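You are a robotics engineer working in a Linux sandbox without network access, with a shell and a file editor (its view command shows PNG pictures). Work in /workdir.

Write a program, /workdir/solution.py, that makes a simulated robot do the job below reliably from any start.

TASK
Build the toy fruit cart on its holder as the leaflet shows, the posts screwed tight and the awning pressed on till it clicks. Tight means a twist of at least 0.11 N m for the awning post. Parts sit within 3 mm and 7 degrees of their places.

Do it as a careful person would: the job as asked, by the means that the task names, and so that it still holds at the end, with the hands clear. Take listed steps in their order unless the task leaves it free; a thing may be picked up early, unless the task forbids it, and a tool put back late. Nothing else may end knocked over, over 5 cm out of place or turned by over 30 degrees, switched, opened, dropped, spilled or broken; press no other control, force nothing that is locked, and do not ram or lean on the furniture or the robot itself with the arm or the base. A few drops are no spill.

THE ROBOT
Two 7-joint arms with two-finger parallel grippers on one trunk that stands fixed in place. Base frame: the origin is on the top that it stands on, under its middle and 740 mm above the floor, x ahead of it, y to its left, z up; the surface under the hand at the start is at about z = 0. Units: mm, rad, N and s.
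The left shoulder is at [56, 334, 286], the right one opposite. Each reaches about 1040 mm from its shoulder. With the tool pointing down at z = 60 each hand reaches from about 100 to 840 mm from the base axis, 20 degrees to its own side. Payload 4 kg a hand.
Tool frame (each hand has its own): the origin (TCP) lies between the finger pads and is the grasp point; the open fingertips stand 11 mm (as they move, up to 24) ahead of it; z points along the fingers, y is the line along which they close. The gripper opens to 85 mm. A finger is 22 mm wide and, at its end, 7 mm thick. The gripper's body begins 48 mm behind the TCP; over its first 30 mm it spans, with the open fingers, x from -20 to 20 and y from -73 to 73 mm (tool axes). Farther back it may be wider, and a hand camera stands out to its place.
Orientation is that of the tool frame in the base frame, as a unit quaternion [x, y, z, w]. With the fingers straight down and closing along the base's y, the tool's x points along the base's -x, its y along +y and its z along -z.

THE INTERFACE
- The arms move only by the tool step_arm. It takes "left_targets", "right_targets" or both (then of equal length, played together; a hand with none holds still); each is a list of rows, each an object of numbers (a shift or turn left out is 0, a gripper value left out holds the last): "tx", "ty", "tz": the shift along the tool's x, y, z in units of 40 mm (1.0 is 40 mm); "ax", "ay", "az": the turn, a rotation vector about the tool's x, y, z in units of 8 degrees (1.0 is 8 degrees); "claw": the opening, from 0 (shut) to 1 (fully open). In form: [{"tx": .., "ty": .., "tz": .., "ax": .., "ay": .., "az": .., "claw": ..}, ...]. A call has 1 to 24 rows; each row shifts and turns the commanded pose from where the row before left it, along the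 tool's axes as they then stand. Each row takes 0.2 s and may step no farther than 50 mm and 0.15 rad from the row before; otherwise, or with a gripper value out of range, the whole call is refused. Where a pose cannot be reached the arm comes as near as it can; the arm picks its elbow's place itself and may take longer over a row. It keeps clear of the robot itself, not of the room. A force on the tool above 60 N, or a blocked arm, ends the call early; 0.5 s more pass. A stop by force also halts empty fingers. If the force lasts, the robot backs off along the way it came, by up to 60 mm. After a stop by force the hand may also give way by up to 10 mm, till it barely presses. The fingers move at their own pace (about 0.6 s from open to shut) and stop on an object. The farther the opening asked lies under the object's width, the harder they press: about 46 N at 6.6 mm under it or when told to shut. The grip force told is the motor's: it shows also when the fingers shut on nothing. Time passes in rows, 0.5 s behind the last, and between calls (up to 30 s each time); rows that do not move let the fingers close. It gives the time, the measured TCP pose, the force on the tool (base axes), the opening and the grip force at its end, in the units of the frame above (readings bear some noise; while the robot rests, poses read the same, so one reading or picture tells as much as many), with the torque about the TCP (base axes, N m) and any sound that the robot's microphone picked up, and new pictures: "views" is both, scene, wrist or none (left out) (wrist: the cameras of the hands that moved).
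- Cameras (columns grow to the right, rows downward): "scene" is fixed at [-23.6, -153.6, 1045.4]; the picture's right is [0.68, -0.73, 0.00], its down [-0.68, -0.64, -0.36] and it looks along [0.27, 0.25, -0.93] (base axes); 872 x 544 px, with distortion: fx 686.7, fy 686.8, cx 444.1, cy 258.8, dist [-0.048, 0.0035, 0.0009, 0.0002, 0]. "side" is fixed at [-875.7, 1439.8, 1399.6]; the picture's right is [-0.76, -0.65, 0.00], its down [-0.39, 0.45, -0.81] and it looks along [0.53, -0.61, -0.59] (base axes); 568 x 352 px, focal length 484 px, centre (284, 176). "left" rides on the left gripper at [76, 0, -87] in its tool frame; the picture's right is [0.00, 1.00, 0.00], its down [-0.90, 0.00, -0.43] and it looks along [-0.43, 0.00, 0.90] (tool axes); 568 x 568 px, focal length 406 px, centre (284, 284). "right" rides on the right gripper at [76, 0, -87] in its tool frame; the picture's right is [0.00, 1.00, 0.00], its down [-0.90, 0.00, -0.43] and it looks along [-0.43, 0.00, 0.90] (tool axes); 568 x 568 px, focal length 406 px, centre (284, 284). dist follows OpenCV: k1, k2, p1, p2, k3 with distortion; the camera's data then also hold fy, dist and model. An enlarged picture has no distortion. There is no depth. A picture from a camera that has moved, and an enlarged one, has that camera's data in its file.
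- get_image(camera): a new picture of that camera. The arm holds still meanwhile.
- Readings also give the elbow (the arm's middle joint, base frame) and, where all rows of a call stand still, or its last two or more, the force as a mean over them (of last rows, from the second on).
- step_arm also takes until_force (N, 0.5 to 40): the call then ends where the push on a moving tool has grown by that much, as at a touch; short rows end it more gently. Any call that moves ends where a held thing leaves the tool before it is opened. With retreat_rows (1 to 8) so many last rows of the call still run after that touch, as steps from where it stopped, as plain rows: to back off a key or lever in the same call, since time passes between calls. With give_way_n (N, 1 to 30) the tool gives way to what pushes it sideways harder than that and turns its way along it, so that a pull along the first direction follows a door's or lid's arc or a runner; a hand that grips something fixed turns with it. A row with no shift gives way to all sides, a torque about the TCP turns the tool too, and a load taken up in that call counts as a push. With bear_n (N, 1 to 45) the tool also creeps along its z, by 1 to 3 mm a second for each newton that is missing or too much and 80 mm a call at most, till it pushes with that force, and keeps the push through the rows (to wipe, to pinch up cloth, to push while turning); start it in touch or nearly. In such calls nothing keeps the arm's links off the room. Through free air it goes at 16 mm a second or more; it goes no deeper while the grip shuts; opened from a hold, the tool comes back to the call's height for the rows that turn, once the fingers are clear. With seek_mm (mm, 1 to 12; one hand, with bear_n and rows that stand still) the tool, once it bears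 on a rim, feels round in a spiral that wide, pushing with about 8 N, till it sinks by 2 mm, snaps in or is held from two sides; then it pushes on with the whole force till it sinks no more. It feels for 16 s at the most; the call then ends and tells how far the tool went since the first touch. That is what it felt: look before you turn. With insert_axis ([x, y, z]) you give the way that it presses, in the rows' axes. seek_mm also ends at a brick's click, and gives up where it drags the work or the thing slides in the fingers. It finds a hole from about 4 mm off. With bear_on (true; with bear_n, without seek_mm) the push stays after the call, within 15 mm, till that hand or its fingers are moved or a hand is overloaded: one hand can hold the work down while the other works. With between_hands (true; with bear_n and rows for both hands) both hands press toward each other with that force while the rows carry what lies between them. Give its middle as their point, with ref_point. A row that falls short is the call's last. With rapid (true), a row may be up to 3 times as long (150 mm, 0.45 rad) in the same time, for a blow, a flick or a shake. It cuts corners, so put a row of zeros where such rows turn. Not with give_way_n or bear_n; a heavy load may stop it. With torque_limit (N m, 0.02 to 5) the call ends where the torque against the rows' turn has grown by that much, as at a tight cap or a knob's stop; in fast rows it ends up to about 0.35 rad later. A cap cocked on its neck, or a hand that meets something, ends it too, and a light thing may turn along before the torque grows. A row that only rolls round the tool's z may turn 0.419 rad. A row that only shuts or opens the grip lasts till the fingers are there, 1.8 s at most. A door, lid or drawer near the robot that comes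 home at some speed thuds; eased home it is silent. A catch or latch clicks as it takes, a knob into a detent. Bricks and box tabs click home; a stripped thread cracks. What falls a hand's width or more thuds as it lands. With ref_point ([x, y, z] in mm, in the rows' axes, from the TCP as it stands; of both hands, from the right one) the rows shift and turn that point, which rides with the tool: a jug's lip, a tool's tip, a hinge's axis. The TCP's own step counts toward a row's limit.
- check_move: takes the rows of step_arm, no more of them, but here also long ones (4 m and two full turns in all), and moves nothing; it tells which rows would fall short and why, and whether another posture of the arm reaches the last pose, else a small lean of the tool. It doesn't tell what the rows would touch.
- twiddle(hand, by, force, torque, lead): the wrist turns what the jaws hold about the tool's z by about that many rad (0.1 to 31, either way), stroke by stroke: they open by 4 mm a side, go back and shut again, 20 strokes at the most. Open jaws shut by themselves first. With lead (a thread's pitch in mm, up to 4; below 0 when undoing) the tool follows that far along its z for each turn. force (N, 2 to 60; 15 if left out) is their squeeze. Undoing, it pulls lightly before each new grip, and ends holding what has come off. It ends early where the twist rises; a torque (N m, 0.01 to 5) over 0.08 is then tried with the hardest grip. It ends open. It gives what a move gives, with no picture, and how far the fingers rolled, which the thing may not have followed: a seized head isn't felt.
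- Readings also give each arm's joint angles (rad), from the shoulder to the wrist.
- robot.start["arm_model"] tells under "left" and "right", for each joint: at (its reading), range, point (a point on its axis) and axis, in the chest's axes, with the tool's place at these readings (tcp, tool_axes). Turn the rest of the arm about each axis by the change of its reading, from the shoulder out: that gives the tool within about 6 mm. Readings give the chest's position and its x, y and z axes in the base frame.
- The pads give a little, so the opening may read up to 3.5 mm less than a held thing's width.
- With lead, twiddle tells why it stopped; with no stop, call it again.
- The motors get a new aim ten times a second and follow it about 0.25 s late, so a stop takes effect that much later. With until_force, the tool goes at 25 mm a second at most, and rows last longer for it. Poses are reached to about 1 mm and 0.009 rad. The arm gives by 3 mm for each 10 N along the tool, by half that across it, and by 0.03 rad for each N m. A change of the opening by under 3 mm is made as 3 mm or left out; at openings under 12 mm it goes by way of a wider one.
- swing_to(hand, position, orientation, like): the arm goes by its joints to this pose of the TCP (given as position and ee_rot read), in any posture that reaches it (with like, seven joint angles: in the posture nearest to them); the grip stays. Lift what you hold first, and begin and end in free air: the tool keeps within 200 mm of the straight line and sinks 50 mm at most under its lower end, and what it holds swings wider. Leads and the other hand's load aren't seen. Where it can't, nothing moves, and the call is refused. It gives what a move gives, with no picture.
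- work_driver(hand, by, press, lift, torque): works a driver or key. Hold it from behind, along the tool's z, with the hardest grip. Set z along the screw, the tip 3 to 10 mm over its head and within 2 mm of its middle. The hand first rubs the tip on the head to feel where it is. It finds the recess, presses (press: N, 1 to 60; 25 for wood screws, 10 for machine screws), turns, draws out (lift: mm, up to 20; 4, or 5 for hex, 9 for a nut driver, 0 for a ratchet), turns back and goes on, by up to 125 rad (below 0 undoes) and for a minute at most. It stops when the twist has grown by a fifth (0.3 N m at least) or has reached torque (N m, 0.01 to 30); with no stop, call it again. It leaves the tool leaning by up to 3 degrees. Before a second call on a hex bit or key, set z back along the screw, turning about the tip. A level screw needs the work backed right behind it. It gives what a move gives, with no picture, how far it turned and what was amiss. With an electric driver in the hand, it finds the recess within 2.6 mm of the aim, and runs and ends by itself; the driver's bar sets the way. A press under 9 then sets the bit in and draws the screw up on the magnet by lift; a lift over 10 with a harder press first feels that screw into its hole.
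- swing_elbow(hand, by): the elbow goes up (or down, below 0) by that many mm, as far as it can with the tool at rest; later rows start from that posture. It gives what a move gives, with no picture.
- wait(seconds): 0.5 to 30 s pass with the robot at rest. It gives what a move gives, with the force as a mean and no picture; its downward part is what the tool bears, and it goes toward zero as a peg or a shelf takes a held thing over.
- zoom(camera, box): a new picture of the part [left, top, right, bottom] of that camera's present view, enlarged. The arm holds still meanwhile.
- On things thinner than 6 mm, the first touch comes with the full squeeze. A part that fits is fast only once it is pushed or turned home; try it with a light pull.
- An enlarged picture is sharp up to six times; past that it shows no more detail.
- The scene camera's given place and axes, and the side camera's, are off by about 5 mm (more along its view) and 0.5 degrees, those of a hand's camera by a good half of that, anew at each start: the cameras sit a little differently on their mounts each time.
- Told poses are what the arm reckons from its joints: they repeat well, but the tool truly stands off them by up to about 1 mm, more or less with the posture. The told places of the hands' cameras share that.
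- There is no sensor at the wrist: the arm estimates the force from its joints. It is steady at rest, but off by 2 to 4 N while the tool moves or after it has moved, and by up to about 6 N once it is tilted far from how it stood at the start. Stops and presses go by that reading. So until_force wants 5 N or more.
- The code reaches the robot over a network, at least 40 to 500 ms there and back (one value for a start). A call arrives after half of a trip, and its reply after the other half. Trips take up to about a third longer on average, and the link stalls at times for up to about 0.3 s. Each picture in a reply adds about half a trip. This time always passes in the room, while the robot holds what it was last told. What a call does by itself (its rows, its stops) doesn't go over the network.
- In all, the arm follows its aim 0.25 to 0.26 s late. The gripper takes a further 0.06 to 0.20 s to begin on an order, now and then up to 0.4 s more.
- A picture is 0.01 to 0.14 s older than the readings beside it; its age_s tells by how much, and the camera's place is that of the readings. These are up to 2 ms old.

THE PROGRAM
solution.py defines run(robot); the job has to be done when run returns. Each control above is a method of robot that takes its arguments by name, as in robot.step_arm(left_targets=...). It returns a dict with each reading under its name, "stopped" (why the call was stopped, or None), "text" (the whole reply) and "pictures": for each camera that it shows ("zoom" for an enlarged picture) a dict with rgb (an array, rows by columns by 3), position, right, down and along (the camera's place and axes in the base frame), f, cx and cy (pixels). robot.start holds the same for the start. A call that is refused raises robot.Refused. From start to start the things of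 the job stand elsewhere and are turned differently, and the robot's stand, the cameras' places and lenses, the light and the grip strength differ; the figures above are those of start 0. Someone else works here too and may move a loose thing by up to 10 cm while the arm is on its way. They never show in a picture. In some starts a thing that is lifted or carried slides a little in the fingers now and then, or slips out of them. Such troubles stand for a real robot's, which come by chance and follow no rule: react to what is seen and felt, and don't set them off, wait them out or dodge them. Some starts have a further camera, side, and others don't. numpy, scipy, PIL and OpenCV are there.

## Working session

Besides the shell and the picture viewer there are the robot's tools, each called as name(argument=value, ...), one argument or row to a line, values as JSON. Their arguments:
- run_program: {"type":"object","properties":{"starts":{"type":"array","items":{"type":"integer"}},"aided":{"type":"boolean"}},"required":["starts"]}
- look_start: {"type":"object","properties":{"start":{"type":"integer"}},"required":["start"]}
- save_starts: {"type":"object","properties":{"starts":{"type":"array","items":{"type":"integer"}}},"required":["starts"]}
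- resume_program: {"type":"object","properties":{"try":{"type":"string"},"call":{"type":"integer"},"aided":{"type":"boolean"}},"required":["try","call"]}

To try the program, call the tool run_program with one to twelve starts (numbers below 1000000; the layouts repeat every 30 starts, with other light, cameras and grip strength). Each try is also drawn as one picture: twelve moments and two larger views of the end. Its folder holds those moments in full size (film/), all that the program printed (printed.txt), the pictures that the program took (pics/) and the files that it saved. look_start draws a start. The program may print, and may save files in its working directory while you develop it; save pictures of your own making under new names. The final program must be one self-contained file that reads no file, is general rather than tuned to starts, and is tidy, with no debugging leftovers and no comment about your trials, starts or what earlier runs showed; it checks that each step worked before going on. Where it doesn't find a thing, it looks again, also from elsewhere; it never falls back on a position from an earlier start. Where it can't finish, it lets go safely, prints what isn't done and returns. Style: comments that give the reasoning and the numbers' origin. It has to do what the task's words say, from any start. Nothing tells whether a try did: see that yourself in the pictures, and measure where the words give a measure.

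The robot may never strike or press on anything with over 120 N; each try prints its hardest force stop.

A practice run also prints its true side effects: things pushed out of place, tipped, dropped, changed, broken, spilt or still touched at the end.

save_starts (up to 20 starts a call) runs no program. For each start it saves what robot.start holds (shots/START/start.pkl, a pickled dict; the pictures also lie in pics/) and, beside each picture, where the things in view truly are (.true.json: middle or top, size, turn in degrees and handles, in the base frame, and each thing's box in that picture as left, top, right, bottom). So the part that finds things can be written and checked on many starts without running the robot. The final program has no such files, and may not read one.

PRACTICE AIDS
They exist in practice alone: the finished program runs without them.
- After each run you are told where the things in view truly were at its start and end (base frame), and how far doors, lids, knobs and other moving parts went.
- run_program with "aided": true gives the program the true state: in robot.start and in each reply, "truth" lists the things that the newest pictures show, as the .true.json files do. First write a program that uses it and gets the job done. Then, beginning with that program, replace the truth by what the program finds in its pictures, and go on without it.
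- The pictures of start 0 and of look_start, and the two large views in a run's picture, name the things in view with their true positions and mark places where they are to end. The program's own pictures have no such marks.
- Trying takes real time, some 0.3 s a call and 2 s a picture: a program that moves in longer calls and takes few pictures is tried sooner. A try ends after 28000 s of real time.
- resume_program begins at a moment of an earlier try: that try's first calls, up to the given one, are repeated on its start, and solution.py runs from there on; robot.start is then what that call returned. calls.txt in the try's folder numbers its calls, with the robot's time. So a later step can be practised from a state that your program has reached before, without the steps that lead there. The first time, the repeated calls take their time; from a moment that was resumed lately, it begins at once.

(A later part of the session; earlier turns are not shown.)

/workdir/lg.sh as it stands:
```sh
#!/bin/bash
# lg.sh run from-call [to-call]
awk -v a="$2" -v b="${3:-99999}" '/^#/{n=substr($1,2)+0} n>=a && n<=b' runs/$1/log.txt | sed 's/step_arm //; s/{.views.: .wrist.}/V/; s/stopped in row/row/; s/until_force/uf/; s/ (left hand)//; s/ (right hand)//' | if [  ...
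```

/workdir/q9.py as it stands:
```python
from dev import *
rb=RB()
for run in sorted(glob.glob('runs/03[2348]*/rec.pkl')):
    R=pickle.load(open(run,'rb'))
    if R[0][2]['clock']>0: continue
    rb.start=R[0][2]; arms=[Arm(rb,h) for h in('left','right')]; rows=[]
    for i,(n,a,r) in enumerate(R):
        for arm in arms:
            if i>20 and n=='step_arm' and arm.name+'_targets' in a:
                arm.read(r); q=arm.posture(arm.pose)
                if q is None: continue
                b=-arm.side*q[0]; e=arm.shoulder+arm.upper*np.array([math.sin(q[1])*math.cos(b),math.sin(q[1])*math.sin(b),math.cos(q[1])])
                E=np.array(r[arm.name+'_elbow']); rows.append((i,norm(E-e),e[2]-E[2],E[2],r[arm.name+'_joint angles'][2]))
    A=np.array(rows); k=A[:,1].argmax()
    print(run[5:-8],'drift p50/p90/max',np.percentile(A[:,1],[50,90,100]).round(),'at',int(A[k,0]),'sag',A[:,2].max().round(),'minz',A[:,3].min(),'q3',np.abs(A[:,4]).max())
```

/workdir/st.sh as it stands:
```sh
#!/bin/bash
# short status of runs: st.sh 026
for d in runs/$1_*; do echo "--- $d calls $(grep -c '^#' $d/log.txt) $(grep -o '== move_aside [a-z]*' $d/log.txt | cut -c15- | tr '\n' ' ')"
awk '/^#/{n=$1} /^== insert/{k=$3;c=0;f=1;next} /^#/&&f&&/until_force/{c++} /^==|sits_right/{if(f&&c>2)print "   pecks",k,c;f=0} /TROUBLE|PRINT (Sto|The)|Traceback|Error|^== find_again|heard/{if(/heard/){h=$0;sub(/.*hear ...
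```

run_program(
  starts=[223,237,210,212,214,215,216,218,219,221],
)

```text
start 223: the program ran to its end; ended at 2750 s after 916 calls; force stops 0; side effects: none; picture: runs/040_start223/film.png
truly, at the start (base frame, mm): cart chassis middle [182.0, 312.0, 21.0], turned -96.0 degrees; wheel set middle [-22.0, 208.0, 25.0], turned -160.0 degrees; wheel set middle [242.0, 66.0, 25.0], turned -70.0 degrees; pull handle middle [154.0, -59.0, 8.0], turned 5.0 degrees; cart deck middle [332.0, 17.0, 5.0], turned -92.0 degrees; purple fruit punnet middle [194.0, -139.0, 15.0], turned 80.0 degrees; orange fruit punnet middle [163.0, -366.0, 15.0], turned 122.0 degrees; green fruit punnet middle [242.0, -307.0, 15.0], turned -138.0 degrees; fruit sign middle [364.0, 197.0, 25.0], turned -84.0 degrees; awning post middle [278.0, -196.0, 55.0], turned -53.0 degrees; awning post middle [340.0, -374.0, 55.0], turned -73.0 degrees; striped awning middle [448.0, -239.0, 18.0], turned -172.0 degrees; leaflet middle [515.0, 153.0, 133.0], turned -92.0 degrees; sign rest middle [364.0, 197.0, 7.0], turned -84.0 degrees; wheel rest middle [325.0, 330.0, 15.0], turned -90.0 degrees
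truly, at the end (base frame, mm): cart chassis middle [244.0, 30.0, 37.0], turned -90.0 degrees; wheel set middle [243.0, 81.0, 30.0], turned 90.0 degrees; wheel set middle [245.0, -20.0, 30.0], turned -90.0 degrees; pull handle middle [242.0, 143.0, 28.0], turned -87.0 degrees; cart deck middle [244.0, 30.0, 42.0], turned 90.0 degrees; purple fruit punnet middle [244.0, 74.0, 57.0], turned -90.0 degrees; orange fruit punnet middle [245.0, 29.0, 57.0], turned -90.0 degrees; green fruit punnet middle [244.0, -14.0, 57.0], turned 90.0 degrees; fruit sign middle [244.0, 30.0, 170.0], turned -91.0 degrees; awning post middle [244.0, 110.0, 97.0], turned -169.0 degrees; awning post middle [245.0, -50.0, 97.0], turned -159.0 degrees; striped awning middle [244.0, 30.0, 145.0], turned -90.0 degrees

start 237: the program ran to its end; ended at 1208 s after 362 calls; force stops 0; side effects: none; picture: runs/040_start237/film.png
truly, at the start (base frame, mm): cart chassis middle [172.0, 404.0, 21.0], turned 104.0 degrees; wheel set middle [159.0, 210.0, 25.0], turned 29.0 degrees; wheel set middle [305.0, 410.0, 26.0], turned -96.0 degrees; pull handle middle [116.0, 28.0, 8.0], turned 113.0 degrees; cart deck middle [374.0, 89.0, 5.0], turned -90.0 degrees; purple fruit punnet middle [178.0, -314.0, 15.0], turned 91.0 degrees; orange fruit punnet middle [356.0, -304.0, 15.0], turned 12.0 degrees; green fruit punnet middle [54.0, -203.0, 15.0], turned -13.0 degrees; fruit sign middle [317.0, 302.0, 25.0], turned -74.0 degrees; awning post middle [229.0, -198.0, 55.0], turned -100.0 degrees; awning post middle [323.0, -150.0, 55.0], turned -101.0 degrees; striped awning middle [498.0, -163.0, 18.0], turned 39.0 degrees; leaflet middle [519.0, 270.0, 133.0], turned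 -90.0 degrees; sign rest middle [317.0, 302.0, 7.0], turned -74.0 degrees; wheel rest middle [309.0, 446.0, 15.0], turned -96.0 degrees
truly, at the end (base frame, mm): cart chassis middle [245.0, 130.0, 37.0], turned -90.0 degrees; wheel set middle [244.0, 80.0, 30.0], turned 90.0 degrees; wheel set middle [245.0, 180.0, 30.0], turned -90.0 degrees; pull handle middle [245.0, 243.0, 28.0], turned -90.0 degrees; cart deck middle [245.0, 131.0, 42.0], turned 90.0 degrees; purple fruit punnet middle [244.0, 174.0, 57.0], turned -90.0 degrees; orange fruit punnet middle [245.0, 131.0, 57.0], turned 90.0 degrees; green fruit punnet middle [246.0, 86.0, 57.0], turned 90.0 degrees; fruit sign middle [245.0, 130.0, 170.0], turned -90.0 degrees; awning post middle [245.0, 50.0, 97.0], turned -16.0 degrees; awning post middle [245.0, 210.0, 97.0], turned 175.0 degrees; striped awning middle [245.0, 130.0, 145.0], turned -90.0 degrees

start 210: the program ran to its end; ended at 934 s after 266 calls; force stops 0; side effects: none; picture: runs/040_start210/film.png
truly, at the start (base frame, mm): cart chassis middle [227.0, 403.0, 21.0], turned -174.0 degrees; wheel set middle [283.0, 280.0, 25.0], turned 54.0 degrees; wheel set middle [43.0, 156.0, 25.0], turned 93.0 degrees; pull handle middle [187.0, 95.0, 8.0], turned 107.0 degrees; cart deck middle [432.0, 80.0, 5.0], turned -96.0 degrees; purple fruit punnet middle [332.0, -336.0, 15.0], turned -38.0 degrees; orange fruit punnet middle [181.0, -25.0, 15.0], turned -55.0 degrees; green fruit punnet middle [92.0, -95.0, 15.0], turned -32.0 degrees; fruit sign middle [422.0, 266.0, 25.0], turned -101.0 degrees; awning post middle [508.0, -259.0, 55.0], turned -105.0 degrees; awning post middle [438.0, -332.0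, 55.0], turned -93.0 degrees; striped awning middle [506.0, -147.0, 18.0], turned -10.0 degrees; leaflet middle [615.0, 213.0, 133.0], turned -91.0 degrees; wheel rest middle [425.0, 380.0, 15.0], turned -90.0 degrees; sign rest middle [422.0, 266.0, 7.0], turned -101.0 degrees; taped carton middle [650.0, 570.0, 55.0], turned -88.0 degrees
truly, at the end (base frame, mm): cart chassis middle [345.0, 80.0, 37.0], turned -90.0 degrees; wheel set middle [345.0, 130.0, 30.0], turned -89.0 degrees; wheel set middle [344.0, 30.0, 30.0], turned -91.0 degrees; pull handle middle [344.0, 193.0, 28.0], turned -88.0 degrees; cart deck middle [344.0, 80.0, 42.0], turned 90.0 degrees; purple fruit punnet middle [344.0, 124.0, 57.0], turned 90.0 degrees; orange fruit punnet middle [345.0, 80.0, 57.0], turned 89.0 degrees; green fruit punnet middle [344.0, 36.0, 57.0], turned -91.0 degrees; fruit sign middle [344.0, 80.0, 170.0], turned -90.0 degrees; awning post middle [345.0, 160.0, 97.0], turned 169.0 degrees; awning post middle [344.0, 0.0, 97.0], turned 14.0 degrees; striped awning middle [345.0, 80.0, 145.0], turned 90.0 degrees

start 212: the program ran to its end; ended at 1214 s after 329 calls; force stops 0; side effects: none; picture: runs/040_start212/film.png
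truly, at the start (base frame, mm): cart chassis middle [207.0, 241.0, 21.0], turned 76.0 degrees; wheel set middle [335.0, 215.0, 25.0], turned -50.0 degrees; wheel set middle [320.0, 361.0, 25.0], turned -65.0 degrees; pull handle middle [251.0, -96.0, 8.0], turned -160.0 degrees; cart deck middle [441.0, 9.0, 5.0], turned -82.0 degrees; purple fruit punnet middle [539.0, -305.0, 15.0], turned -78.0 degrees; orange fruit punnet middle [171.0, -1.0, 15.0], turned 112.0 degrees; green fruit punnet middle [381.0, -412.0, 15.0], turned -176.0 degrees; fruit sign middle [453.0, 189.0, 25.0], turned -100.0 degrees; awning post middle [307.0, -301.0, 55.0], turned -94.0 degrees; awning post middle [374.0, -287.0, 55.0], turned -62.0 degrees; striped awning middle [566.0, -178.0, 18.0], turned -15.0 degrees; leaflet middle [615.0, 126.0, 133.0], turned -89.0 degrees; sign rest middle [453.0, 189.0, 7.0], turned -100.0 degrees; wheel rest middle [425.0, 330.0, 15.0], turned -90.0 degrees
truly, at the end (base frame, mm): cart chassis middle [345.0, 30.0, 37.0], turned -90.0 degrees; wheel set middle [345.0, 80.0, 30.0], turned -91.0 degrees; wheel set middle [345.0, -20.0, 30.0], turned -91.0 degrees; pull handle middle [345.0, 143.0, 28.0], turned -91.0 degrees; cart deck middle [345.0, 31.0, 42.0], turned -90.0 degrees; purple fruit punnet middle [345.0, 74.0, 57.0], turned 89.0 degrees; orange fruit punnet middle [345.0, 31.0, 57.0], turned -90.0 degrees; green fruit punnet middle [344.0, -13.0, 57.0], turned 90.0 degrees; fruit sign middle [345.0, 30.0, 170.0], turned -90.0 degrees; awning post middle [344.0, -50.0, 97.0], turned 62.0 degrees; awning post middle [345.0, 110.0, 97.0], turned -150.0 degrees; striped awning middle [345.0, 30.0, 145.0], turned 90.0 degrees

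start 214: the program ran to its end; ended at 1058 s after 328 calls; force stops 0; side effects: none; picture: runs/040_start214/film.png
truly, at the start (base frame, mm): cart chassis middle [237.0, 315.0, 21.0], turned 109.0 degrees; wheel set middle [421.0, 339.0, 26.0], turned -86.0 degrees; wheel set middle [363.0, 141.0, 27.0], turned -15.0 degrees; pull handle middle [251.0, 166.0, 8.0], turned -160.0 degrees; cart deck middle [456.0, 25.0, 5.0], turned -87.0 degrees; purple fruit punnet middle [525.0, -414.0, 15.0], turned -91.0 degrees; orange fruit punnet middle [219.0, -236.0, 15.0], turned -9.0 degrees; green fruit punnet middle [270.0, -67.0, 15.0], turned -79.0 degrees; fruit sign middle [450.0, 177.0, 25.0], turned -87.0 degrees; awning post middle [453.0, -288.0, 55.0], turned -112.0 degrees; awning post middle [362.0, -335.0, 55.0], turned -101.0 degrees; striped awning middle [594.0, -220.0, 18.0], turned -22.0 degrees; leaflet middle [614.0, 170.0, 133.0], turned -91.0 degrees; sign rest middle [450.0, 177.0, 7.0], turned -87.0 degrees; wheel rest middle [424.0, 303.0, 15.0], turned -86.0 degrees
truly, at the end (base frame, mm): cart chassis middle [345.0, 31.0, 37.0], turned -89.0 degrees; wheel set middle [346.0, -19.0, 30.0], turned 91.0 degrees; wheel set middle [346.0, 80.0, 30.0], turned 91.0 degrees; pull handle middle [344.0, 144.0, 28.0], turned -90.0 degrees; cart deck middle [345.0, 31.0, 42.0], turned 91.0 degrees; purple fruit punnet middle [344.0, 75.0, 57.0], turned -89.0 degrees; orange fruit punnet middle [345.0, 32.0, 57.0], turned -89.0 degrees; green fruit punnet middle [345.0, -13.0, 57.0], turned -89.0 degrees; fruit sign middle [345.0, 31.0, 170.0], turned -89.0 degrees; awning post middle [346.0, -49.0, 97.0], turned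 -11.0 degrees; awning post middle [344.0, 111.0, 97.0], turned 176.0 degrees; striped awning middle [345.0, 31.0, 145.0], turned 91.0 degrees

start 215: the program ran to its end; ended at 959 s after 297 calls; force stops 0; side effects: none; picture: runs/040_start215/film.png
truly, at the start (base frame, mm): cart chassis middle [245.0, 260.0, 21.0], turned 135.0 degrees; wheel set middle [460.0, 423.0, 25.0], turned -111.0 degrees; wheel set middle [297.0, 59.0, 25.0], turned 61.0 degrees; pull handle middle [119.0, 130.0, 8.0], turned -176.0 degrees; cart deck middle [401.0, -123.0, 5.0], turned -95.0 degrees; purple fruit punnet middle [188.0, -391.0, 15.0], turned 10.0 degrees; orange fruit punnet middle [48.0, -158.0, 15.0], turned 71.0 degrees; green fruit punnet middle [209.0, -222.0, 15.0], turned -28.0 degrees; fruit sign middle [413.0, 115.0, 25.0], turned -97.0 degrees; awning post middle [430.0, -363.0, 55.0], turned -79.0 degrees; awning post middle [344.0, -447.0, 55.0], turned -54.0 degrees; striped awning middle [582.0, -229.0, 18.0], turned -77.0 degrees; leaflet middle [569.0, 120.0, 133.0], turned -90.0 degrees; sign rest middle [413.0, 115.0, 7.0], turned -97.0 degrees; wheel rest middle [375.0, 280.0, 15.0], turned -90.0 degrees
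truly, at the end (base frame, mm): cart chassis middle [295.0, -20.0, 37.0], turned -90.0 degrees; wheel set middle [296.0, -70.0, 30.0], turned -90.0 degrees; wheel set middle [294.0, 30.0, 30.0], turned -90.0 degrees; pull handle middle [295.0, 93.0, 28.0], turned -91.0 degrees; cart deck middle [295.0, -20.0, 42.0], turned 90.0 degrees; purple fruit punnet middle [295.0, 24.0, 57.0], turned 90.0 degrees; orange fruit punnet middle [294.0, -20.0, 57.0], turned -90.0 degrees; green fruit punnet middle [294.0, -64.0, 57.0], turned -90.0 degrees; fruit sign middle [295.0, -20.0, 170.0], turned -90.0 degrees; awning post middle [295.0, -100.0, 97.0], turned -167.0 degrees; awning post middle [295.0, 60.0, 97.0], turned 40.0 degrees; striped awning middle [295.0, -20.0, 145.0], turned 90.0 degrees

start 216: the program ran to its end; ended at 1078 s after 305 calls; force stops 0; side effects: none; picture: runs/040_start216/film.png
truly, at the start (base frame, mm): cart chassis middle [306.0, 215.0, 21.0], turned -89.0 degrees; wheel set middle [435.0, 379.0, 25.0], turned 63.0 degrees; wheel set middle [76.0, 169.0, 25.0], turned -92.0 degrees; pull handle middle [95.0, -3.0, 8.0], turned 104.0 degrees; cart deck middle [437.0, -133.0, 5.0], turned -92.0 degrees; purple fruit punnet middle [178.0, -172.0, 15.0], turned 36.0 degrees; orange fruit punnet middle [216.0, -323.0, 15.0], turned 170.0 degrees; green fruit punnet middle [514.0, -245.0, 15.0], turned -97.0 degrees; fruit sign middle [450.0, 34.0, 25.0], turned -77.0 degrees; awning post middle [366.0, -264.0, 55.0], turned -65.0 degrees; awning post middle [358.0, -401.0, 55.0], turned -115.0 degrees; striped awning middle [590.0, -362.0, 18.0], turned -160.0 degrees; leaflet middle [612.0, 73.0, 133.0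], turned -90.0 degrees; sign rest middle [450.0, 34.0, 7.0], turned -77.0 degrees; wheel rest middle [437.0, 238.0, 15.0], turned -66.0 degrees
truly, at the end (base frame, mm): cart chassis middle [345.0, -70.0, 37.0], turned -90.0 degrees; wheel set middle [344.0, -20.0, 30.0], turned -90.0 degrees; wheel set middle [343.0, -120.0, 30.0], turned -90.0 degrees; pull handle middle [346.0, 43.0, 28.0], turned -91.0 degrees; cart deck middle [344.0, -70.0, 42.0], turned 89.0 degrees; purple fruit punnet middle [345.0, -25.0, 57.0], turned -91.0 degrees; orange fruit punnet middle [344.0, -70.0, 57.0], turned 90.0 degrees; green fruit punnet middle [343.0, -114.0, 57.0], turned -90.0 degrees; fruit sign middle [345.0, -70.0, 170.0], turned -91.0 degrees; awning post middle [345.0, 10.0, 97.0], turned -4.0 degrees; awning post middle [344.0, -150.0, 97.0], turned 158.0 degrees; striped awning middle [345.0, -70.0, 145.0], turned 90.0 degrees

start 218: the program ran to its end; ended at 903 s after 281 calls; force stops 0; side effects: none; picture: runs/040_start218/film.png
truly, at the start (base frame, mm): cart chassis middle [264.0, 219.0, 21.0], turned 89.0 degrees; wheel set middle [243.0, 468.0, 25.0], turned -9.0 degrees; wheel set middle [74.0, 185.0, 25.0], turned 2.0 degrees; pull handle middle [123.0, -57.0, 8.0], turned 52.0 degrees; cart deck middle [404.0, -1.0, 5.0], turned -95.0 degrees; purple fruit punnet middle [363.0, -197.0, 15.0], turned 69.0 degrees; orange fruit punnet middle [114.0, 40.0, 15.0], turned 74.0 degrees; green fruit punnet middle [72.0, -153.0, 15.0], turned -68.0 degrees; fruit sign middle [368.0, 159.0, 25.0], turned -67.0 degrees; awning post middle [433.0, -248.0, 55.0], turned -106.0 degrees; awning post middle [309.0,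 -431.0, 55.0], turned -93.0 degrees; striped awning middle [532.0, -271.0, 18.0], turned -103.0 degrees; leaflet middle [566.0, 114.0, 133.0], turned -88.0 degrees; sign rest middle [368.0, 159.0, 7.0], turned -67.0 degrees; wheel rest middle [375.0, 280.0, 15.0], turned -90.0 degrees; taped carton middle [600.0, 470.0, 55.0], turned -88.0 degrees
truly, at the end (base frame, mm): cart chassis middle [295.0, -20.0, 37.0], turned -90.0 degrees; wheel set middle [295.0, -70.0, 30.0], turned -90.0 degrees; wheel set middle [295.0, 30.0, 30.0], turned -89.0 degrees; pull handle middle [295.0, 93.0, 28.0], turned -92.0 degrees; cart deck middle [294.0, -20.0, 42.0], turned -90.0 degrees; purple fruit punnet middle [294.0, 24.0, 57.0], turned -90.0 degrees; orange fruit punnet middle [295.0, -20.0, 57.0], turned 90.0 degrees; green fruit punnet middle [295.0, -65.0, 57.0], turned 91.0 degrees; fruit sign middle [295.0, -20.0, 170.0], turned -90.0 degrees; awning post middle [295.0, -100.0, 97.0], turned -18.0 degrees; awning post middle [294.0, 60.0, 97.0], turned 152.0 degrees; striped awning middle [295.0, -20.0, 145.0], turned 90.0 degrees

start 219: the program ran to its end; ended at 928 s after 292 calls; force stops 0; side effects: none; picture: runs/040_start219/film.png
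truly, at the start (base frame, mm): cart chassis middle [327.0, 304.0, 21.0], turned 98.0 degrees; wheel set middle [198.0, 121.0, 25.0], turned 33.0 degrees; wheel set middle [64.0, 124.0, 25.0], turned 104.0 degrees; pull handle middle [219.0, 297.0, 8.0], turned 171.0 degrees; cart deck middle [455.0, 19.0, 5.0], turned -94.0 degrees; purple fruit punnet middle [183.0, -334.0, 15.0], turned -116.0 degrees; orange fruit punnet middle [237.0, -32.0, 15.0], turned -33.0 degrees; green fruit punnet middle [131.0, -80.0, 15.0], turned 56.0 degrees; fruit sign middle [450.0, 169.0, 25.0], turned -76.0 degrees; awning post middle [378.0, -251.0, 55.0], turned -106.0 degrees; awning post middle [341.0, -302.0, 55.0], turned -51.0 degrees; striped awning middle [592.0, -212.0, 18.0], turned 111.0 degrees; taped carton middle [650.0, 520.0, 55.0], turned -88.0 degrees; wheel rest middle [425.0, 330.0, 15.0], turned -90.0 degrees; leaflet middle [619.0, 170.0, 133.0], turned -90.0 degrees; sign rest middle [450.0, 169.0, 7.0], turned -76.0 degrees
truly, at the end (base frame, mm): cart chassis middle [345.0, 31.0, 37.0], turned -90.0 degrees; wheel set middle [345.0, 80.0, 30.0], turned -90.0 degrees; wheel set middle [344.0, -20.0, 30.0], turned 90.0 degrees; pull handle middle [345.0, 144.0, 28.0], turned -90.0 degrees; cart deck middle [345.0, 31.0, 42.0], turned -90.0 degrees; purple fruit punnet middle [345.0, 75.0, 57.0], turned 90.0 degrees; orange fruit punnet middle [345.0, 30.0, 57.0], turned -90.0 degrees; green fruit punnet middle [345.0, -13.0, 57.0], turned 90.0 degrees; fruit sign middle [345.0, 31.0, 170.0], turned -90.0 degrees; awning post middle [345.0, -49.0, 97.0], turned -8.0 degrees; awning post middle [345.0, 111.0, 97.0], turned 32.0 degrees; striped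 awning middle [345.0, 31.0, 145.0], turned -90.0 degrees

start 221: the program ran to its end; ended at 901 s after 264 calls; force stops 0; side effects: none; picture: runs/040_start221/film.png
truly, at the start (base frame, mm): cart chassis middle [325.0, 308.0, 21.0], turned -99.0 degrees; wheel set middle [181.0, 360.0, 25.0], turned -127.0 degrees; wheel set middle [455.0, 301.0, 26.0], turned -76.0 degrees; pull handle middle [187.0, 13.0, 8.0], turned -28.0 degrees; cart deck middle [465.0, 10.0, 5.0], turned -92.0 degrees; purple fruit punnet middle [570.0, -137.0, 15.0], turned -116.0 degrees; orange fruit punnet middle [399.0, -216.0, 15.0], turned 155.0 degrees; green fruit punnet middle [290.0, -129.0, 15.0], turned -58.0 degrees; fruit sign middle [458.0, 217.0, 25.0], turned -86.0 degrees; awning post middle [304.0, -229.0, 55.0], turned -83.0 degrees; awning post middle [416.0, -280.0, 55.0], turned -57.0 degrees; striped awning middle [560.0, -339.0, 18.0], turned -24.0 degrees; leaflet middle [617.0, 155.0, 133.0], turned -90.0 degrees; sign rest middle [458.0, 217.0, 7.0], turned -86.0 degrees; wheel rest middle [446.0, 336.0, 15.0], turned -76.0 degrees
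truly, at the end (base frame, mm): cart chassis middle [345.0, 30.0, 37.0], turned -90.0 degrees; wheel set middle [344.0, -20.0, 30.0], turned 90.0 degrees; wheel set middle [346.0, 80.0, 30.0], turned 91.0 degrees; pull handle middle [345.0, 143.0, 28.0], turned -91.0 degrees; cart deck middle [345.0, 30.0, 42.0], turned 90.0 degrees; purple fruit punnet middle [345.0, 74.0, 57.0], turned 90.0 degrees; orange fruit punnet middle [345.0, 30.0, 57.0], turned -90.0 degrees; green fruit punnet middle [345.0, -14.0, 57.0], turned -90.0 degrees; fruit sign middle [345.0, 30.0, 170.0], turned -90.0 degrees; awning post middle [345.0, 110.0, 97.0], turned 171.0 degrees; awning post middle [345.0, -50.0, 97.0], turned -161.0 degrees; striped awning middle [345.0, 30.0, 145.0], turned 90.0 degrees
```

```bash
cd /workdir && ./st.sh 040 22 | cut -c1-260 | head -120
```

```text
--- runs/040_start210 calls 266 
   pecks orange 3
   #242 heard: snap 22
   #263 PRINT The cart is built.
--- runs/040_start212 calls 329 wheels deck post post 
   #38 !! TROUBLE the wheels slipped out of the fingers
   #38 == find_again wheels[330.2 239.7 45.1 y-89.6 t0.1]
   #175 !! TROUBLE the post slipped out of the fingers
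   #175 == find_again post[316.2 -279.9 69.8 y-45.6 t0.4]
   #210 !! TROUBLE the post slipped out of the fingers
   #210 == find_again post[332.4 -113.7 69.7 y143.4 t0.4]
   #306 heard: snap 30
   #327 PRINT The cart is built.
--- runs/040_start214 calls 328 wheels green 
   pecks orange 3
   pecks awning 10
   pecks awning 3
   #304 heard: snap 22
   #325 PRINT The cart is built.
--- runs/040_start215 calls 297 wheels purple purple 
   pecks orange 3
   #274 heard: snap 22
   #295 PRINT The cart is built.
--- runs/040_start216 calls 305 handle 
   pecks green 7
   #282 heard: snap 30
   #303 PRINT The cart is built.
--- runs/040_start218 calls 281 chassis 
   #257 heard: snap 30
   #278 PRINT The cart is built.
--- runs/040_start219 calls 292 purple 
   pecks purple 9
   #268 heard: snap 38
   #289 PRINT The cart is built.
--- runs/040_start221 calls 264 
   #237 heard: snap 22
   #262 PRINT The cart is built.
--- runs/040_start223 calls 916 wheels handle orange green green green green green green green green green green green green green green green green green green green green green green green green green green green green green green green green 
   pecks chassis 10
   pecks chassis 10
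   pecks chassis 10
   #153 !! TROUBLE the chassis does not go in
   pecks chassis 10
   pecks chassis 10
   pecks chassis 10
   pecks chassis 10
   #263 !! TROUBLE the chassis does not go in
   pecks chassis 10
   pecks purple 9
   #483 heard: thud 
   #483 !! TROUBLE the green slipped out of the fingers
   #483 == find_again green[218.5 -143.5 160.5 y148.6 t0.4]
   #626 !! TROUBLE the green slipped out of the fingers
   #626 == find_again green[210.3 -285.4 42.4 y110.8 t89.7]
   #823 heard: thud 
   #823 !! TROUBLE the green slipped out of the fingers
   #823 == find_again green[291.7 76.5 180.2 y19.7 t89.8]
   #838 !! TROUBLE the green slipped out of the fingers
   #838 == find_again green[281.7 208.4 79.1 y-161.5 t89.4]
   #871 !! TROUBLE the awning slipped out of the fingers
--- runs/040_start237 calls 362 wheels handle purple green 
   #115 == find_again handle[96.9 53.2 0.3 y135.6 t0.1]
   #151 !! TROUBLE the deck slipped out of the fingers
   #151 == find_again deck[345.3 110.7 77.3 y90.7 t0.1]
   #315 heard: thud 
   #315 !! TROUBLE the awning slipped out of the fingers
   #315 == find_again awning[490.2 -142.1 219.7 y41.3 t0.3]
   #338 heard: snap 30
   #360 PRINT The cart is built.
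```

```bash
cd /workdir && grep -c swing_elbow runs/040_*/log.txt; grep -h swing_elbow runs/040_start237/log.txt | cut -c1-250 | head -8; sed -i 's/03\[2348\]/040/' q9.py; python3 q9.py | head -12
```

```text
runs/040_start210/log.txt:2
runs/040_start212/log.txt:2
runs/040_start214/log.txt:2
runs/040_start215/log.txt:0
runs/040_start216/log.txt:3
runs/040_start218/log.txt:1
runs/040_start219/log.txt:1
runs/040_start221/log.txt:1
runs/040_start223/log.txt:5
runs/040_start237/log.txt:1
#318 swing_elbow left n0 {'by': 57.693087314152876} t=1096 [477.9 -128.6 230.8 y132.6 t0.2] w85.3 F[ 0.  -1.1 -0.2] M[ 0.24  0.16 -0.05]  
040_start210 drift p50/p90/max [ 53. 134. 221.] at 59 sag 76.0 minz 454.0 q3 1.361
040_start212 drift p50/p90/max [ 46. 126. 269.] at 198 sag 130.0 minz 442.9 q3 2.339
040_start214 drift p50/p90/max [ 34. 115. 214.] at 238 sag 78.0 minz 463.0 q3 1.038
040_start215 drift p50/p90/max [ 49. 116. 284.] at 46 sag 91.0 minz 414.9 q3 1.124
040_start216 drift p50/p90/max [ 41. 136. 246.] at 144 sag 121.0 minz 441.8 q3 1.243
040_start218 drift p50/p90/max [ 35. 118. 189.] at 65 sag 66.0 minz 531.9 q3 1.124
040_start219 drift p50/p90/max [ 33.  89. 192.] at 103 sag 61.0 minz 431.0 q3 1.063
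040_start221 drift p50/p90/max [ 43.  95. 265.] at 36 sag 104.0 minz 501.9 q3 1.466
040_start223 drift p50/p90/max [ 47. 110. 231.] at 485 sag 95.0 minz 417.9 q3 1.36
040_start237 drift p50/p90/max [ 46.  92. 137.] at 317 sag 58.0 minz 411.9 q3 1.265
```

```bash
cd /workdir && grep -n "^== \(fit\|take\|move_aside\|find_again\)\|TROUBLE\|heard" runs/040_start223/log.txt | cut -c1-150 | sed -n 1,140p | awk 'NR<=22 || NR>36' | head -125
```

```text
36:== move_aside wheels[242.8 69.4 24.9 y109.6 t0.0]
37:== take wheels[242.8 69.4 24.9 y109.6 t0.0] left lean0 pitch0 flip0 ((0, -36, 0), -9.5, 0, 10.2) o24.2
54:== move_aside handle[189.7 -58.8 -0.0 y5.4 t0.0]
55:== take handle[189.7 -58.8 -0.0 y5.4 t0.0] left lean0 pitch0 flip0 ((-35, 0, 5.6), 2.6, 0, 11) o25
71:== fit 0
72:== take chassis[179.4 306.7 0.0 y83.6 t0.0] left lean-45 pitch0 flip180 ((30, 0, 12), 5, 0, 58) o66
77:== fit 0
78:== take chassis[181.4 311.0 1.0 y-96.3 t0.1] left lean-45 pitch0 flip180 ((12, 0, 12), 5, 0, 58) o66
208:!! TROUBLE the chassis does not go in
222:== fit 0
223:== take chassis[179.2 299.7 0.8 y44.7 t0.1] right lean0 pitch0 flip180 ((12, 0, 12), 5, 0, 58) o72
358:!! TROUBLE the chassis does not go in
371:== fit 0
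372:== take chassis[240.3 330.5 0.6 y-90.6 t0.1] right lean8 pitch0 flip0 ((0, 0, 12), 5, 0, 58) o72
400:== fit 1
401:== take wheels[-28.5 208.9 24.9 y20.2 t0.0] right lean0 pitch0 flip0 ((0, -36, 0), -9.5, 0, 10.2) o24.2
428:== fit 2
429:== take wheels[149.8 60.1 24.7 y0.0 t0.2] right lean0 pitch0 flip0 ((0, -36, 0), -9.5, 0, 10.2) o24.2
456:== fit 3
457:== take handle[152.6 -60.8 0.6 y-0.1 t0.3] left lean0 pitch0 flip0 ((-35, 0, 5.6), 2.6, 0, 11) o25
506:== fit 4
507:== take deck[326.1 16.5 0.0 y87.5 t0.0] left lean0 pitch0 flip180 ((0, 0, 2.1), 1.9, 0, 58) o72
734:== take green[241.6 -307.5 1.1 y-137.8 t0.2] left lean0 pitch0 flip0 ((0, 0, 12.5), 0, 0, 44) o58
745:#483 step_arm left n24  t=1229 [217.8 -142.9 194.8 y148.7 t0.4] w0.0 F[ 2.6  0.1 -0.1] M[0.03 0.22 0.06] stopped in row 16 (left hand): the held t
746:!! TROUBLE the green slipped out of the fingers
748:== find_again green[218.5 -143.5 160.5 y148.6 t0.4]
779:== fit 9
780:== move_aside green[146.2 -135.7 20.5 y75.9 t89.4] green
781:== take green[146.2 -135.7 20.5 y75.9 t89.4] left lean0 pitch91 flip0 ((0, 0, 12.5), 0, 0, 44) o58
801:== fit 9
802:== move_aside green[165.0 -120.8 20.2 y-178.2 t89.4] green
803:== take green[165.0 -120.8 20.2 y-178.2 t89.4] left lean0 pitch91 flip0 ((0, 0, 12.5), 0, 0, 44) o58
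821:== fit 9
822:== move_aside green[160.9 -49.4 20.4 y-119.2 t89.7] green
823:== take green[160.9 -49.4 20.4 y-119.2 t89.7] left lean0 pitch90 flip0 ((0, 0, 12.5), 0, 0, 44) o58
842:== fit 9
843:== move_aside green[108.6 48.0 20.5 y108.5 t89.7] green
844:== take green[108.6 48.0 20.5 y108.5 t89.7] left lean0 pitch90 flip0 ((0, 0, 12.5), 0, 0, 44) o58
862:== fit 9
863:== move_aside green[360.5 15.0 20.4 y-125.5 t89.8] green
864:== take green[360.5 15.0 20.4 y-125.5 t89.8] left lean0 pitch90 flip0 ((0, 0, 12.5), 0, 0, 44) o58
882:== fit 9
883:== move_aside green[359.4 -44.9 20.3 y-117.5 t89.7] green
884:== take green[359.4 -44.9 20.3 y-117.5 t89.7] left lean0 pitch90 flip0 ((0, 0, 12.5), 0, 0, 44) o58
903:== fit 9
904:== move_aside green[340.6 -80.1 21.0 y-175.0 t89.8] green
905:== take green[340.6 -80.1 21.0 y-175.0 t89.8] left lean0 pitch90 flip0 ((0, 0, 12.5), 0, 0, 44) o58
924:== fit 9
925:== move_aside green[329.9 -165.7 20.6 y-103.7 t89.6] green
926:== take green[329.9 -165.7 20.6 y-103.7 t89.6] left lean0 pitch90 flip0 ((0, 0, 12.5), 0, 0, 44) o58
945:== fit 9
946:== move_aside green[284.6 -151.4 20.2 y-10.4 t89.7] green
947:== take green[284.6 -151.4 20.2 y-10.4 t89.7] left lean0 pitch90 flip0 ((0, 0, 12.5), 0, 0, 44) o58
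965:== fit 9
966:== move_aside green[225.1 -150.6 19.9 y5.2 t89.7] green
967:== take green[225.1 -150.6 19.9 y5.2 t89.7] left lean0 pitch90 flip0 ((0, 0, 12.5), 0, 0, 44) o58
985:== fit 9
986:== move_aside green[220.3 -221.2 20.1 y-13.9 t89.9] green
987:== take green[220.3 -221.2 20.1 y-13.9 t89.9] left lean0 pitch90 flip0 ((0, 0, 12.5), 0, 0, 44) o58
1006:== fit 9
1007:== move_aside green[280.8 -221.0 20.4 y-38.6 t89.8] green
1008:== take green[280.8 -221.0 20.4 y-38.6 t89.8] left lean0 pitch90 flip0 ((0, 0, 12.5), 0, 0, 44) o58
1027:== fit 9
1028:== move_aside green[270.4 -285.8 20.6 y-175.7 t90.0] green
1029:== take green[270.4 -285.8 20.6 y-175.7 t90.0] left lean0 pitch90 flip0 ((0, 0, 12.5), 0, 0, 44) o58
1040:!! TROUBLE the green slipped out of the fingers
1042:== find_again green[210.3 -285.4 42.4 y110.8 t89.7]
1074:== fit 9
1075:== move_aside green[217.3 -298.1 20.4 y104.7 t89.4] green
1076:== take green[217.3 -298.1 20.4 y104.7 t89.4] left lean0 pitch91 flip0 ((0, 0, 12.5), 0, 0, 44) o58
1096:== fit 9
1097:== move_aside green[210.6 -284.8 20.4 y-165.2 t90.0] green
1098:== take green[210.6 -284.8 20.4 y-165.2 t90.0] left lean0 pitch90 flip0 ((0, 0, 12.5), 0, 0, 44) o58
1116:== fit 9
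1117:== move_aside green[134.9 -210.4 20.0 y131.1 t89.7] green
1118:== take green[134.9 -210.4 20.0 y131.1 t89.7] left lean0 pitch90 flip0 ((0, 0, 12.5), 0, 0, 44) o58
1136:== fit 9
1137:== move_aside green[209.1 -345.0 20.7 y-159.5 t89.9] green
1138:== take green[209.1 -345.0 20.7 y-159.5 t89.9] left lean0 pitch90 flip0 ((0, 0, 12.5), 0, 0, 44) o58
1156:== fit 9
1157:== move_aside green[269.5 -345.5 20.7 y-86.4 t89.7] green
1158:== take green[269.5 -345.5 20.7 y-86.4 t89.7] left lean-8 pitch90 flip0 ((0, 0, 12.5), 0, 0, 44) o58
1176:== fit 9
1177:== move_aside green[329.5 -376.0 20.7 y82.1 t89.9] green
1178:== take green[329.5 -376.0 20.7 y82.1 t89.9] right lean0 pitch90 flip0 ((0, 0, 12.5), 0, 0, 44) o58
1200:== fit 9
1201:== move_aside green[389.8 -375.4 20.9 y-103.0 t89.4] green
1202:== take green[389.8 -375.4 20.9 y-103.0 t89.4] right lean0 pitch89 flip0 ((0, 0, 12.5), 0, 0, 44) o58
1220:== fit 9
1221:== move_aside green[449.9 -345.2 20.9 y-124.6 t90.0] green
1222:== take green[449.9 -345.2 20.9 y-124.6 t90.0] right lean0 pitch90 flip0 ((0, 0, 12.5), 0, 0, 44) o58
1240:== fit 9
1241:== move_aside green[509.8 -344.7 20.5 y-112.6 t89.6] green
1242:== take green[509.8 -344.7 20.5 y-112.6 t89.6] right lean0 pitch90 flip0 ((0, 0, 12.5), 0, 0, 44) o58
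1260:== fit 9
1261:== move_aside green[480.8 -404.4 20.9 y-90.7 t89.7] green
1262:== take green[480.8 -404.4 20.9 y-90.7 t89.7] right lean0 pitch90 flip0 ((0, 0, 12.5), 0, 0, 44) o58
1280:== fit 9
1281:== move_aside green[420.1 -435.5 20.9 y-83.4 t89.5] green
1282:== take green[420.1 -435.5 20.9 y-83.4 t89.5] right lean0 pitch90 flip0 ((0, 0, 12.5), 0, 0, 44) o58
1300:== fit 9
1301:== move_aside green[360.3 -435.5 20.6 y-76.3 t89.4] green
1302:== take green[360.3 -435.5 20.6 y-76.3 t89.4] right lean0 pitch89 flip0 ((0, 0, 12.5), 0, 0, 44) o58
1320:== fit 9
1321:== move_aside green[285.2 -420.1 21.2 y52.9 t89.8] green
1322:== take green[285.2 -420.1 21.2 y52.9 t89.8] right lean-8 pitch90 flip0 ((0, 0, 12.5), 0, 0, 44) o58
1340:== fit 9
1341:== move_aside green[390.1 -165.2 20.5 y-100.1 t89.6] green
1342:== take green[390.1 -165.2 20.5 y-100.1 t89.6] right lean0 pitch90 flip0 ((0, 0, 12.5), 0, 0, 44) o58
1361:== fit 9
1362:== move_aside green[451.2 -135.9 20.8 y-139.3 t89.4] green
1363:== take green[451.2 -135.9 20.8 y-139.3 t89.4] right lean0 pitch91 flip0 ((0, 0, 12.5), 0, 0, 44) o58
1382:== fit 9
1383:== move_aside green[360.4 105.1 20.1 y149.5 t89.4] green
1384:== take green[360.4 105.1 20.1 y149.5 t89.4] right lean0 pitch89 flip0 ((0, 0, 12.5), 0, 0, 44) o58
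1404:== fit 9
1405:== move_aside green[165.4 119.4 20.5 y178.7 t89.7] green
1406:== take green[165.4 119.4 20.5 y178.7 t89.7] right lean0 pitch90 flip0 ((0, 0, 12.5), 0, 0, 44) o58
1424:== fit 9
1425:== move_aside green[164.8 179.7 20.0 y163.3 t89.6] green
1426:== take green[164.8 179.7 20.0 y163.3 t89.6] right lean0 pitch90 flip0 ((0, 0, 12.5), 0, 0, 44) o58
1437:#823 step_arm right n24  t=2466 [303.5 72.3 202.0 y159.9 t0.6] w0.0 F[-0.3 -0.1 -2.2] M[ 0.11 -0.1   0.01] stopped in row 20 (right hand): the he
1438:!! TROUBLE the green slipped out of the fingers
1440:== find_again green[291.7 76.5 180.2 y19.7 t89.8]
1473:== fit 9
```

```bash
cd /workdir && W=175 ./lg.sh 040_start223 53 85 | grep -v swung | head -60
```

```text
#53 left n24  t=177 [267.5 258.9 128.1 y144.1 t25.2] w66.1 F[ 1.5  0.8 -0.2]   cpu2
#54 left n21 V t=182 [182.0 350.4 79.5 y-96.2 t44.9] w66.5 F[ 1.4  0.5 -0.3]  
   sight chassis [181.4 310.9 1.0 y83.7 t0.1] d[ 2.03  4.25  0.99 -0.08  0.01  0.14] share 0.86 score 297.43 fit9
   sight chassis [181.4 311.0 1.0 y-96.3 t0.1] d[0.   0.04 0.04 0.   0.01 0.  ] share 0.94 score 326.49 fit10
== fit 0
== take chassis[181.4 311.0 1.0 y-96.3 t0.1] left lean-45 pitch0 flip180 ((12, 0, 12), 5, 0, 58) o66
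#55 left n24  t=188 [191.8 320.9 78.8 y127.8 t39.5] w66.5 F[2.3 0.2 0.1]  
#56 left n11 V t=191 [179.1 286.5 80.2 y83.7 t45.1] w66.5 F[2.3 0.1 0.8]  
   sight chassis [181.3 312.0 0.3 y-96.3 t0.0] d[-0.12  1.04  0.32 -0.02 -0.01  0.  ] share 0.92 score 297.39 fit11
   sight chassis [181.3 312.0 0.3 y83.7 t0.0] d[-0.01  0.01 -0.   -0.02 -0.    0.  ] share 0.88 score 271.42 fit12
#57 left n1  t=192 [178.8 286.4 66.8 y83.7 t45.2] w66.1 F[ 2.  -0.6  1.9]  
#58 left n10 {'uf': 10} t=195 [178.2 285.9 28.6 y83.7 t45.1] w66.1 F[ 2.5 -0.4  1.2]  
#59 left n1  t=196 [178.4 285.5 28.4 y84.1 t44.6] w58.1 F[ 1.4 -1.   1.9]  
#60 left n5  t=198 [178.4 285.1 46.2 y84.1 t44.6] w58.1 F[ 1.6  0.  -0.3]  
== aim chassis left lean-45 pitch0 flip180 ((12, 0, 12), 5, 0, 58) o66
#61 left n15 V t=202 [179.4 2.3 99.6 y90.0 t44.3] w58.1 F[ 2.2 -0.7  0.3]  
   see_load chassis [179.1 28.7 71.2 y-90.0 t0.4] d[ 0.14  0.37  0.01  0.02  0.09 -0.15] share 0.69 score 110.88 fit13
   see_cart guide [246.4 32.4 14.3 y-89.7 t0.4] d[ 1.97  3.16 -1.67  0.27  0.29  0.27] share 0.69 score 37.90 fit15
#62 left n7  t=205 [247.1 6.4 72.4 y90.6 t45.0] w58.1 F[ 1.7 -0.2  1. ]  
#63 left n4 V t=206 [247.0 5.3 59.2 y90.3 t45.3] w58.1 F[ 1.  -0.6  1.8]  
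   see_load chassis [246.0 32.1 31.4 y-89.5 t0.7] d[-0.05  0.26 -0.05 -0.06  0.07  0.11] share 0.61 score 95.97 fit16
#64 left n2  t=207 [247.4 5.8 54.8 y90.3 t45.4] w58.1 F[ 2.3 -0.7  1.2]  
== insert chassis  
#65 left n8 {'uf': 6} t=209 [247.4 6.1 53.5 y89.7 t45.2] w58.1 F[ 1.5 -0.8  1.9] row 4: TOUCH 
#66 left n7 {'uf': 6} t=210 [247.5 6.1 53.5 y89.7 t45.2] w58.1 F[ 1.7 -0.7  2.6] row 3: TOUCH 
#67 left n1  t=211 [247.7 5.8 55.5 y89.7 t45.2] w58.1 F[ 2.  -0.2  1.4]  
#68 left n1  t=212 [247.8 5.9 55.8 y90.5 t44.9] w58.1 F[ 2.5 -0.1  2.1]  
#69 left n8 {'uf': 6} t=213 [247.7 5.3 55.6 y90.6 t45.2] w58.1 F[ 3.2 -0.8  2.7] row 2: TOUCH 
#70 left n8 {'uf': 6} t=214 [247.7 5.5 55.6 y90.6 t45.2] w58.1 F[ 3.  -0.2  2.5] row 3: TOUCH 
#71 left n1  t=215 [247.5 5.5 56.5 y90.6 t45.2] w58.1 F[ 3.1 -0.1  1.3]  
#72 left n1  t=216 [246.5 5.9 55.9 y90.1 t44.9] w58.1 F[3.6 0.6 2.2]  
#73 left n8 {'uf': 6} t=217 [246.5 5.8 55.9 y90.2 t45.0] w58.1 F[3.4 0.4 2.4] row 2: TOUCH 
#74 left n9 {'uf': 6} t=218 [246.5 5.7 55.8 y90.1 t44.9] w58.1 F[3.4 0.5 2.1] row 3: TOUCH 
#75 left n1  t=219 [246.4 5.6 56.4 y90.1 t44.9] w58.1 F[3.8 0.3 0.9]  
#76 left n1  t=220 [247.1 4.7 55.6 y90.6 t45.2] w58.1 F[3.  0.2 2. ]  
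#77 left n8 {'uf': 6} t=221 [247.1 4.6 55.6 y90.6 t45.2] w58.1 F[3.1 0.4 1.2] row 3: TOUCH 
#78 left n8 {'uf': 6} t=222 [247.1 4.6 55.6 y90.6 t45.2] w58.1 F[3.1 0.4 1.3] row 3: TOUCH 
#79 left n1  t=223 [247.1 4.4 56.5 y90.6 t45.2] w58.1 F[ 3.2  0.5 -0.1]  
#80 left n2  t=224 [247.4 7.3 55.7 y90.1 t44.9] w58.1 F[2.8 0.2 0.7]  
#81 left n8 {'uf': 6} t=225 [247.4 6.0 55.7 y90.2 t45.0] w58.1 F[3.2 0.4 1.7] row 2: TOUCH 
#82 left n8 {'uf': 6} t=227 [247.2 6.5 55.8 y90.2 t45.0] w58.1 F[2.9 1.2 1.3] row 3: TOUCH 
#83 left n2  t=228 [247.2 6.8 61.0 y90.2 t44.9] w58.1 F[2.8 1.  0. ]  
== aim chassis left lean-45 pitch0 flip180 ((12, 0, 12), 5, 0, 58) o66
#84 left n6 V t=230 [312.1 6.0 71.9 y90.2 t44.9] w58.1 F[ 2.6 -0.7 -0.2]  
   see_load chassis [311.7 32.1 42.4 y-89.7 t0.3] d[ 1.51 -0.38  0.63  0.14 -0.21 -0.25] share 0.67 score 110.85 fit18
   see_cart guide [241.5 34.0 14.4 y-90.7 t0.4] d[-4.86  1.53 -1.63  0.32  0.17 -0.93] share 0.67 score 28.54 fit20
#85 left n6  t=232 [241.6 8.6 73.5 y89.3 t44.9] w58.1 F[ 2.4 -0.9 -0.4]  
```

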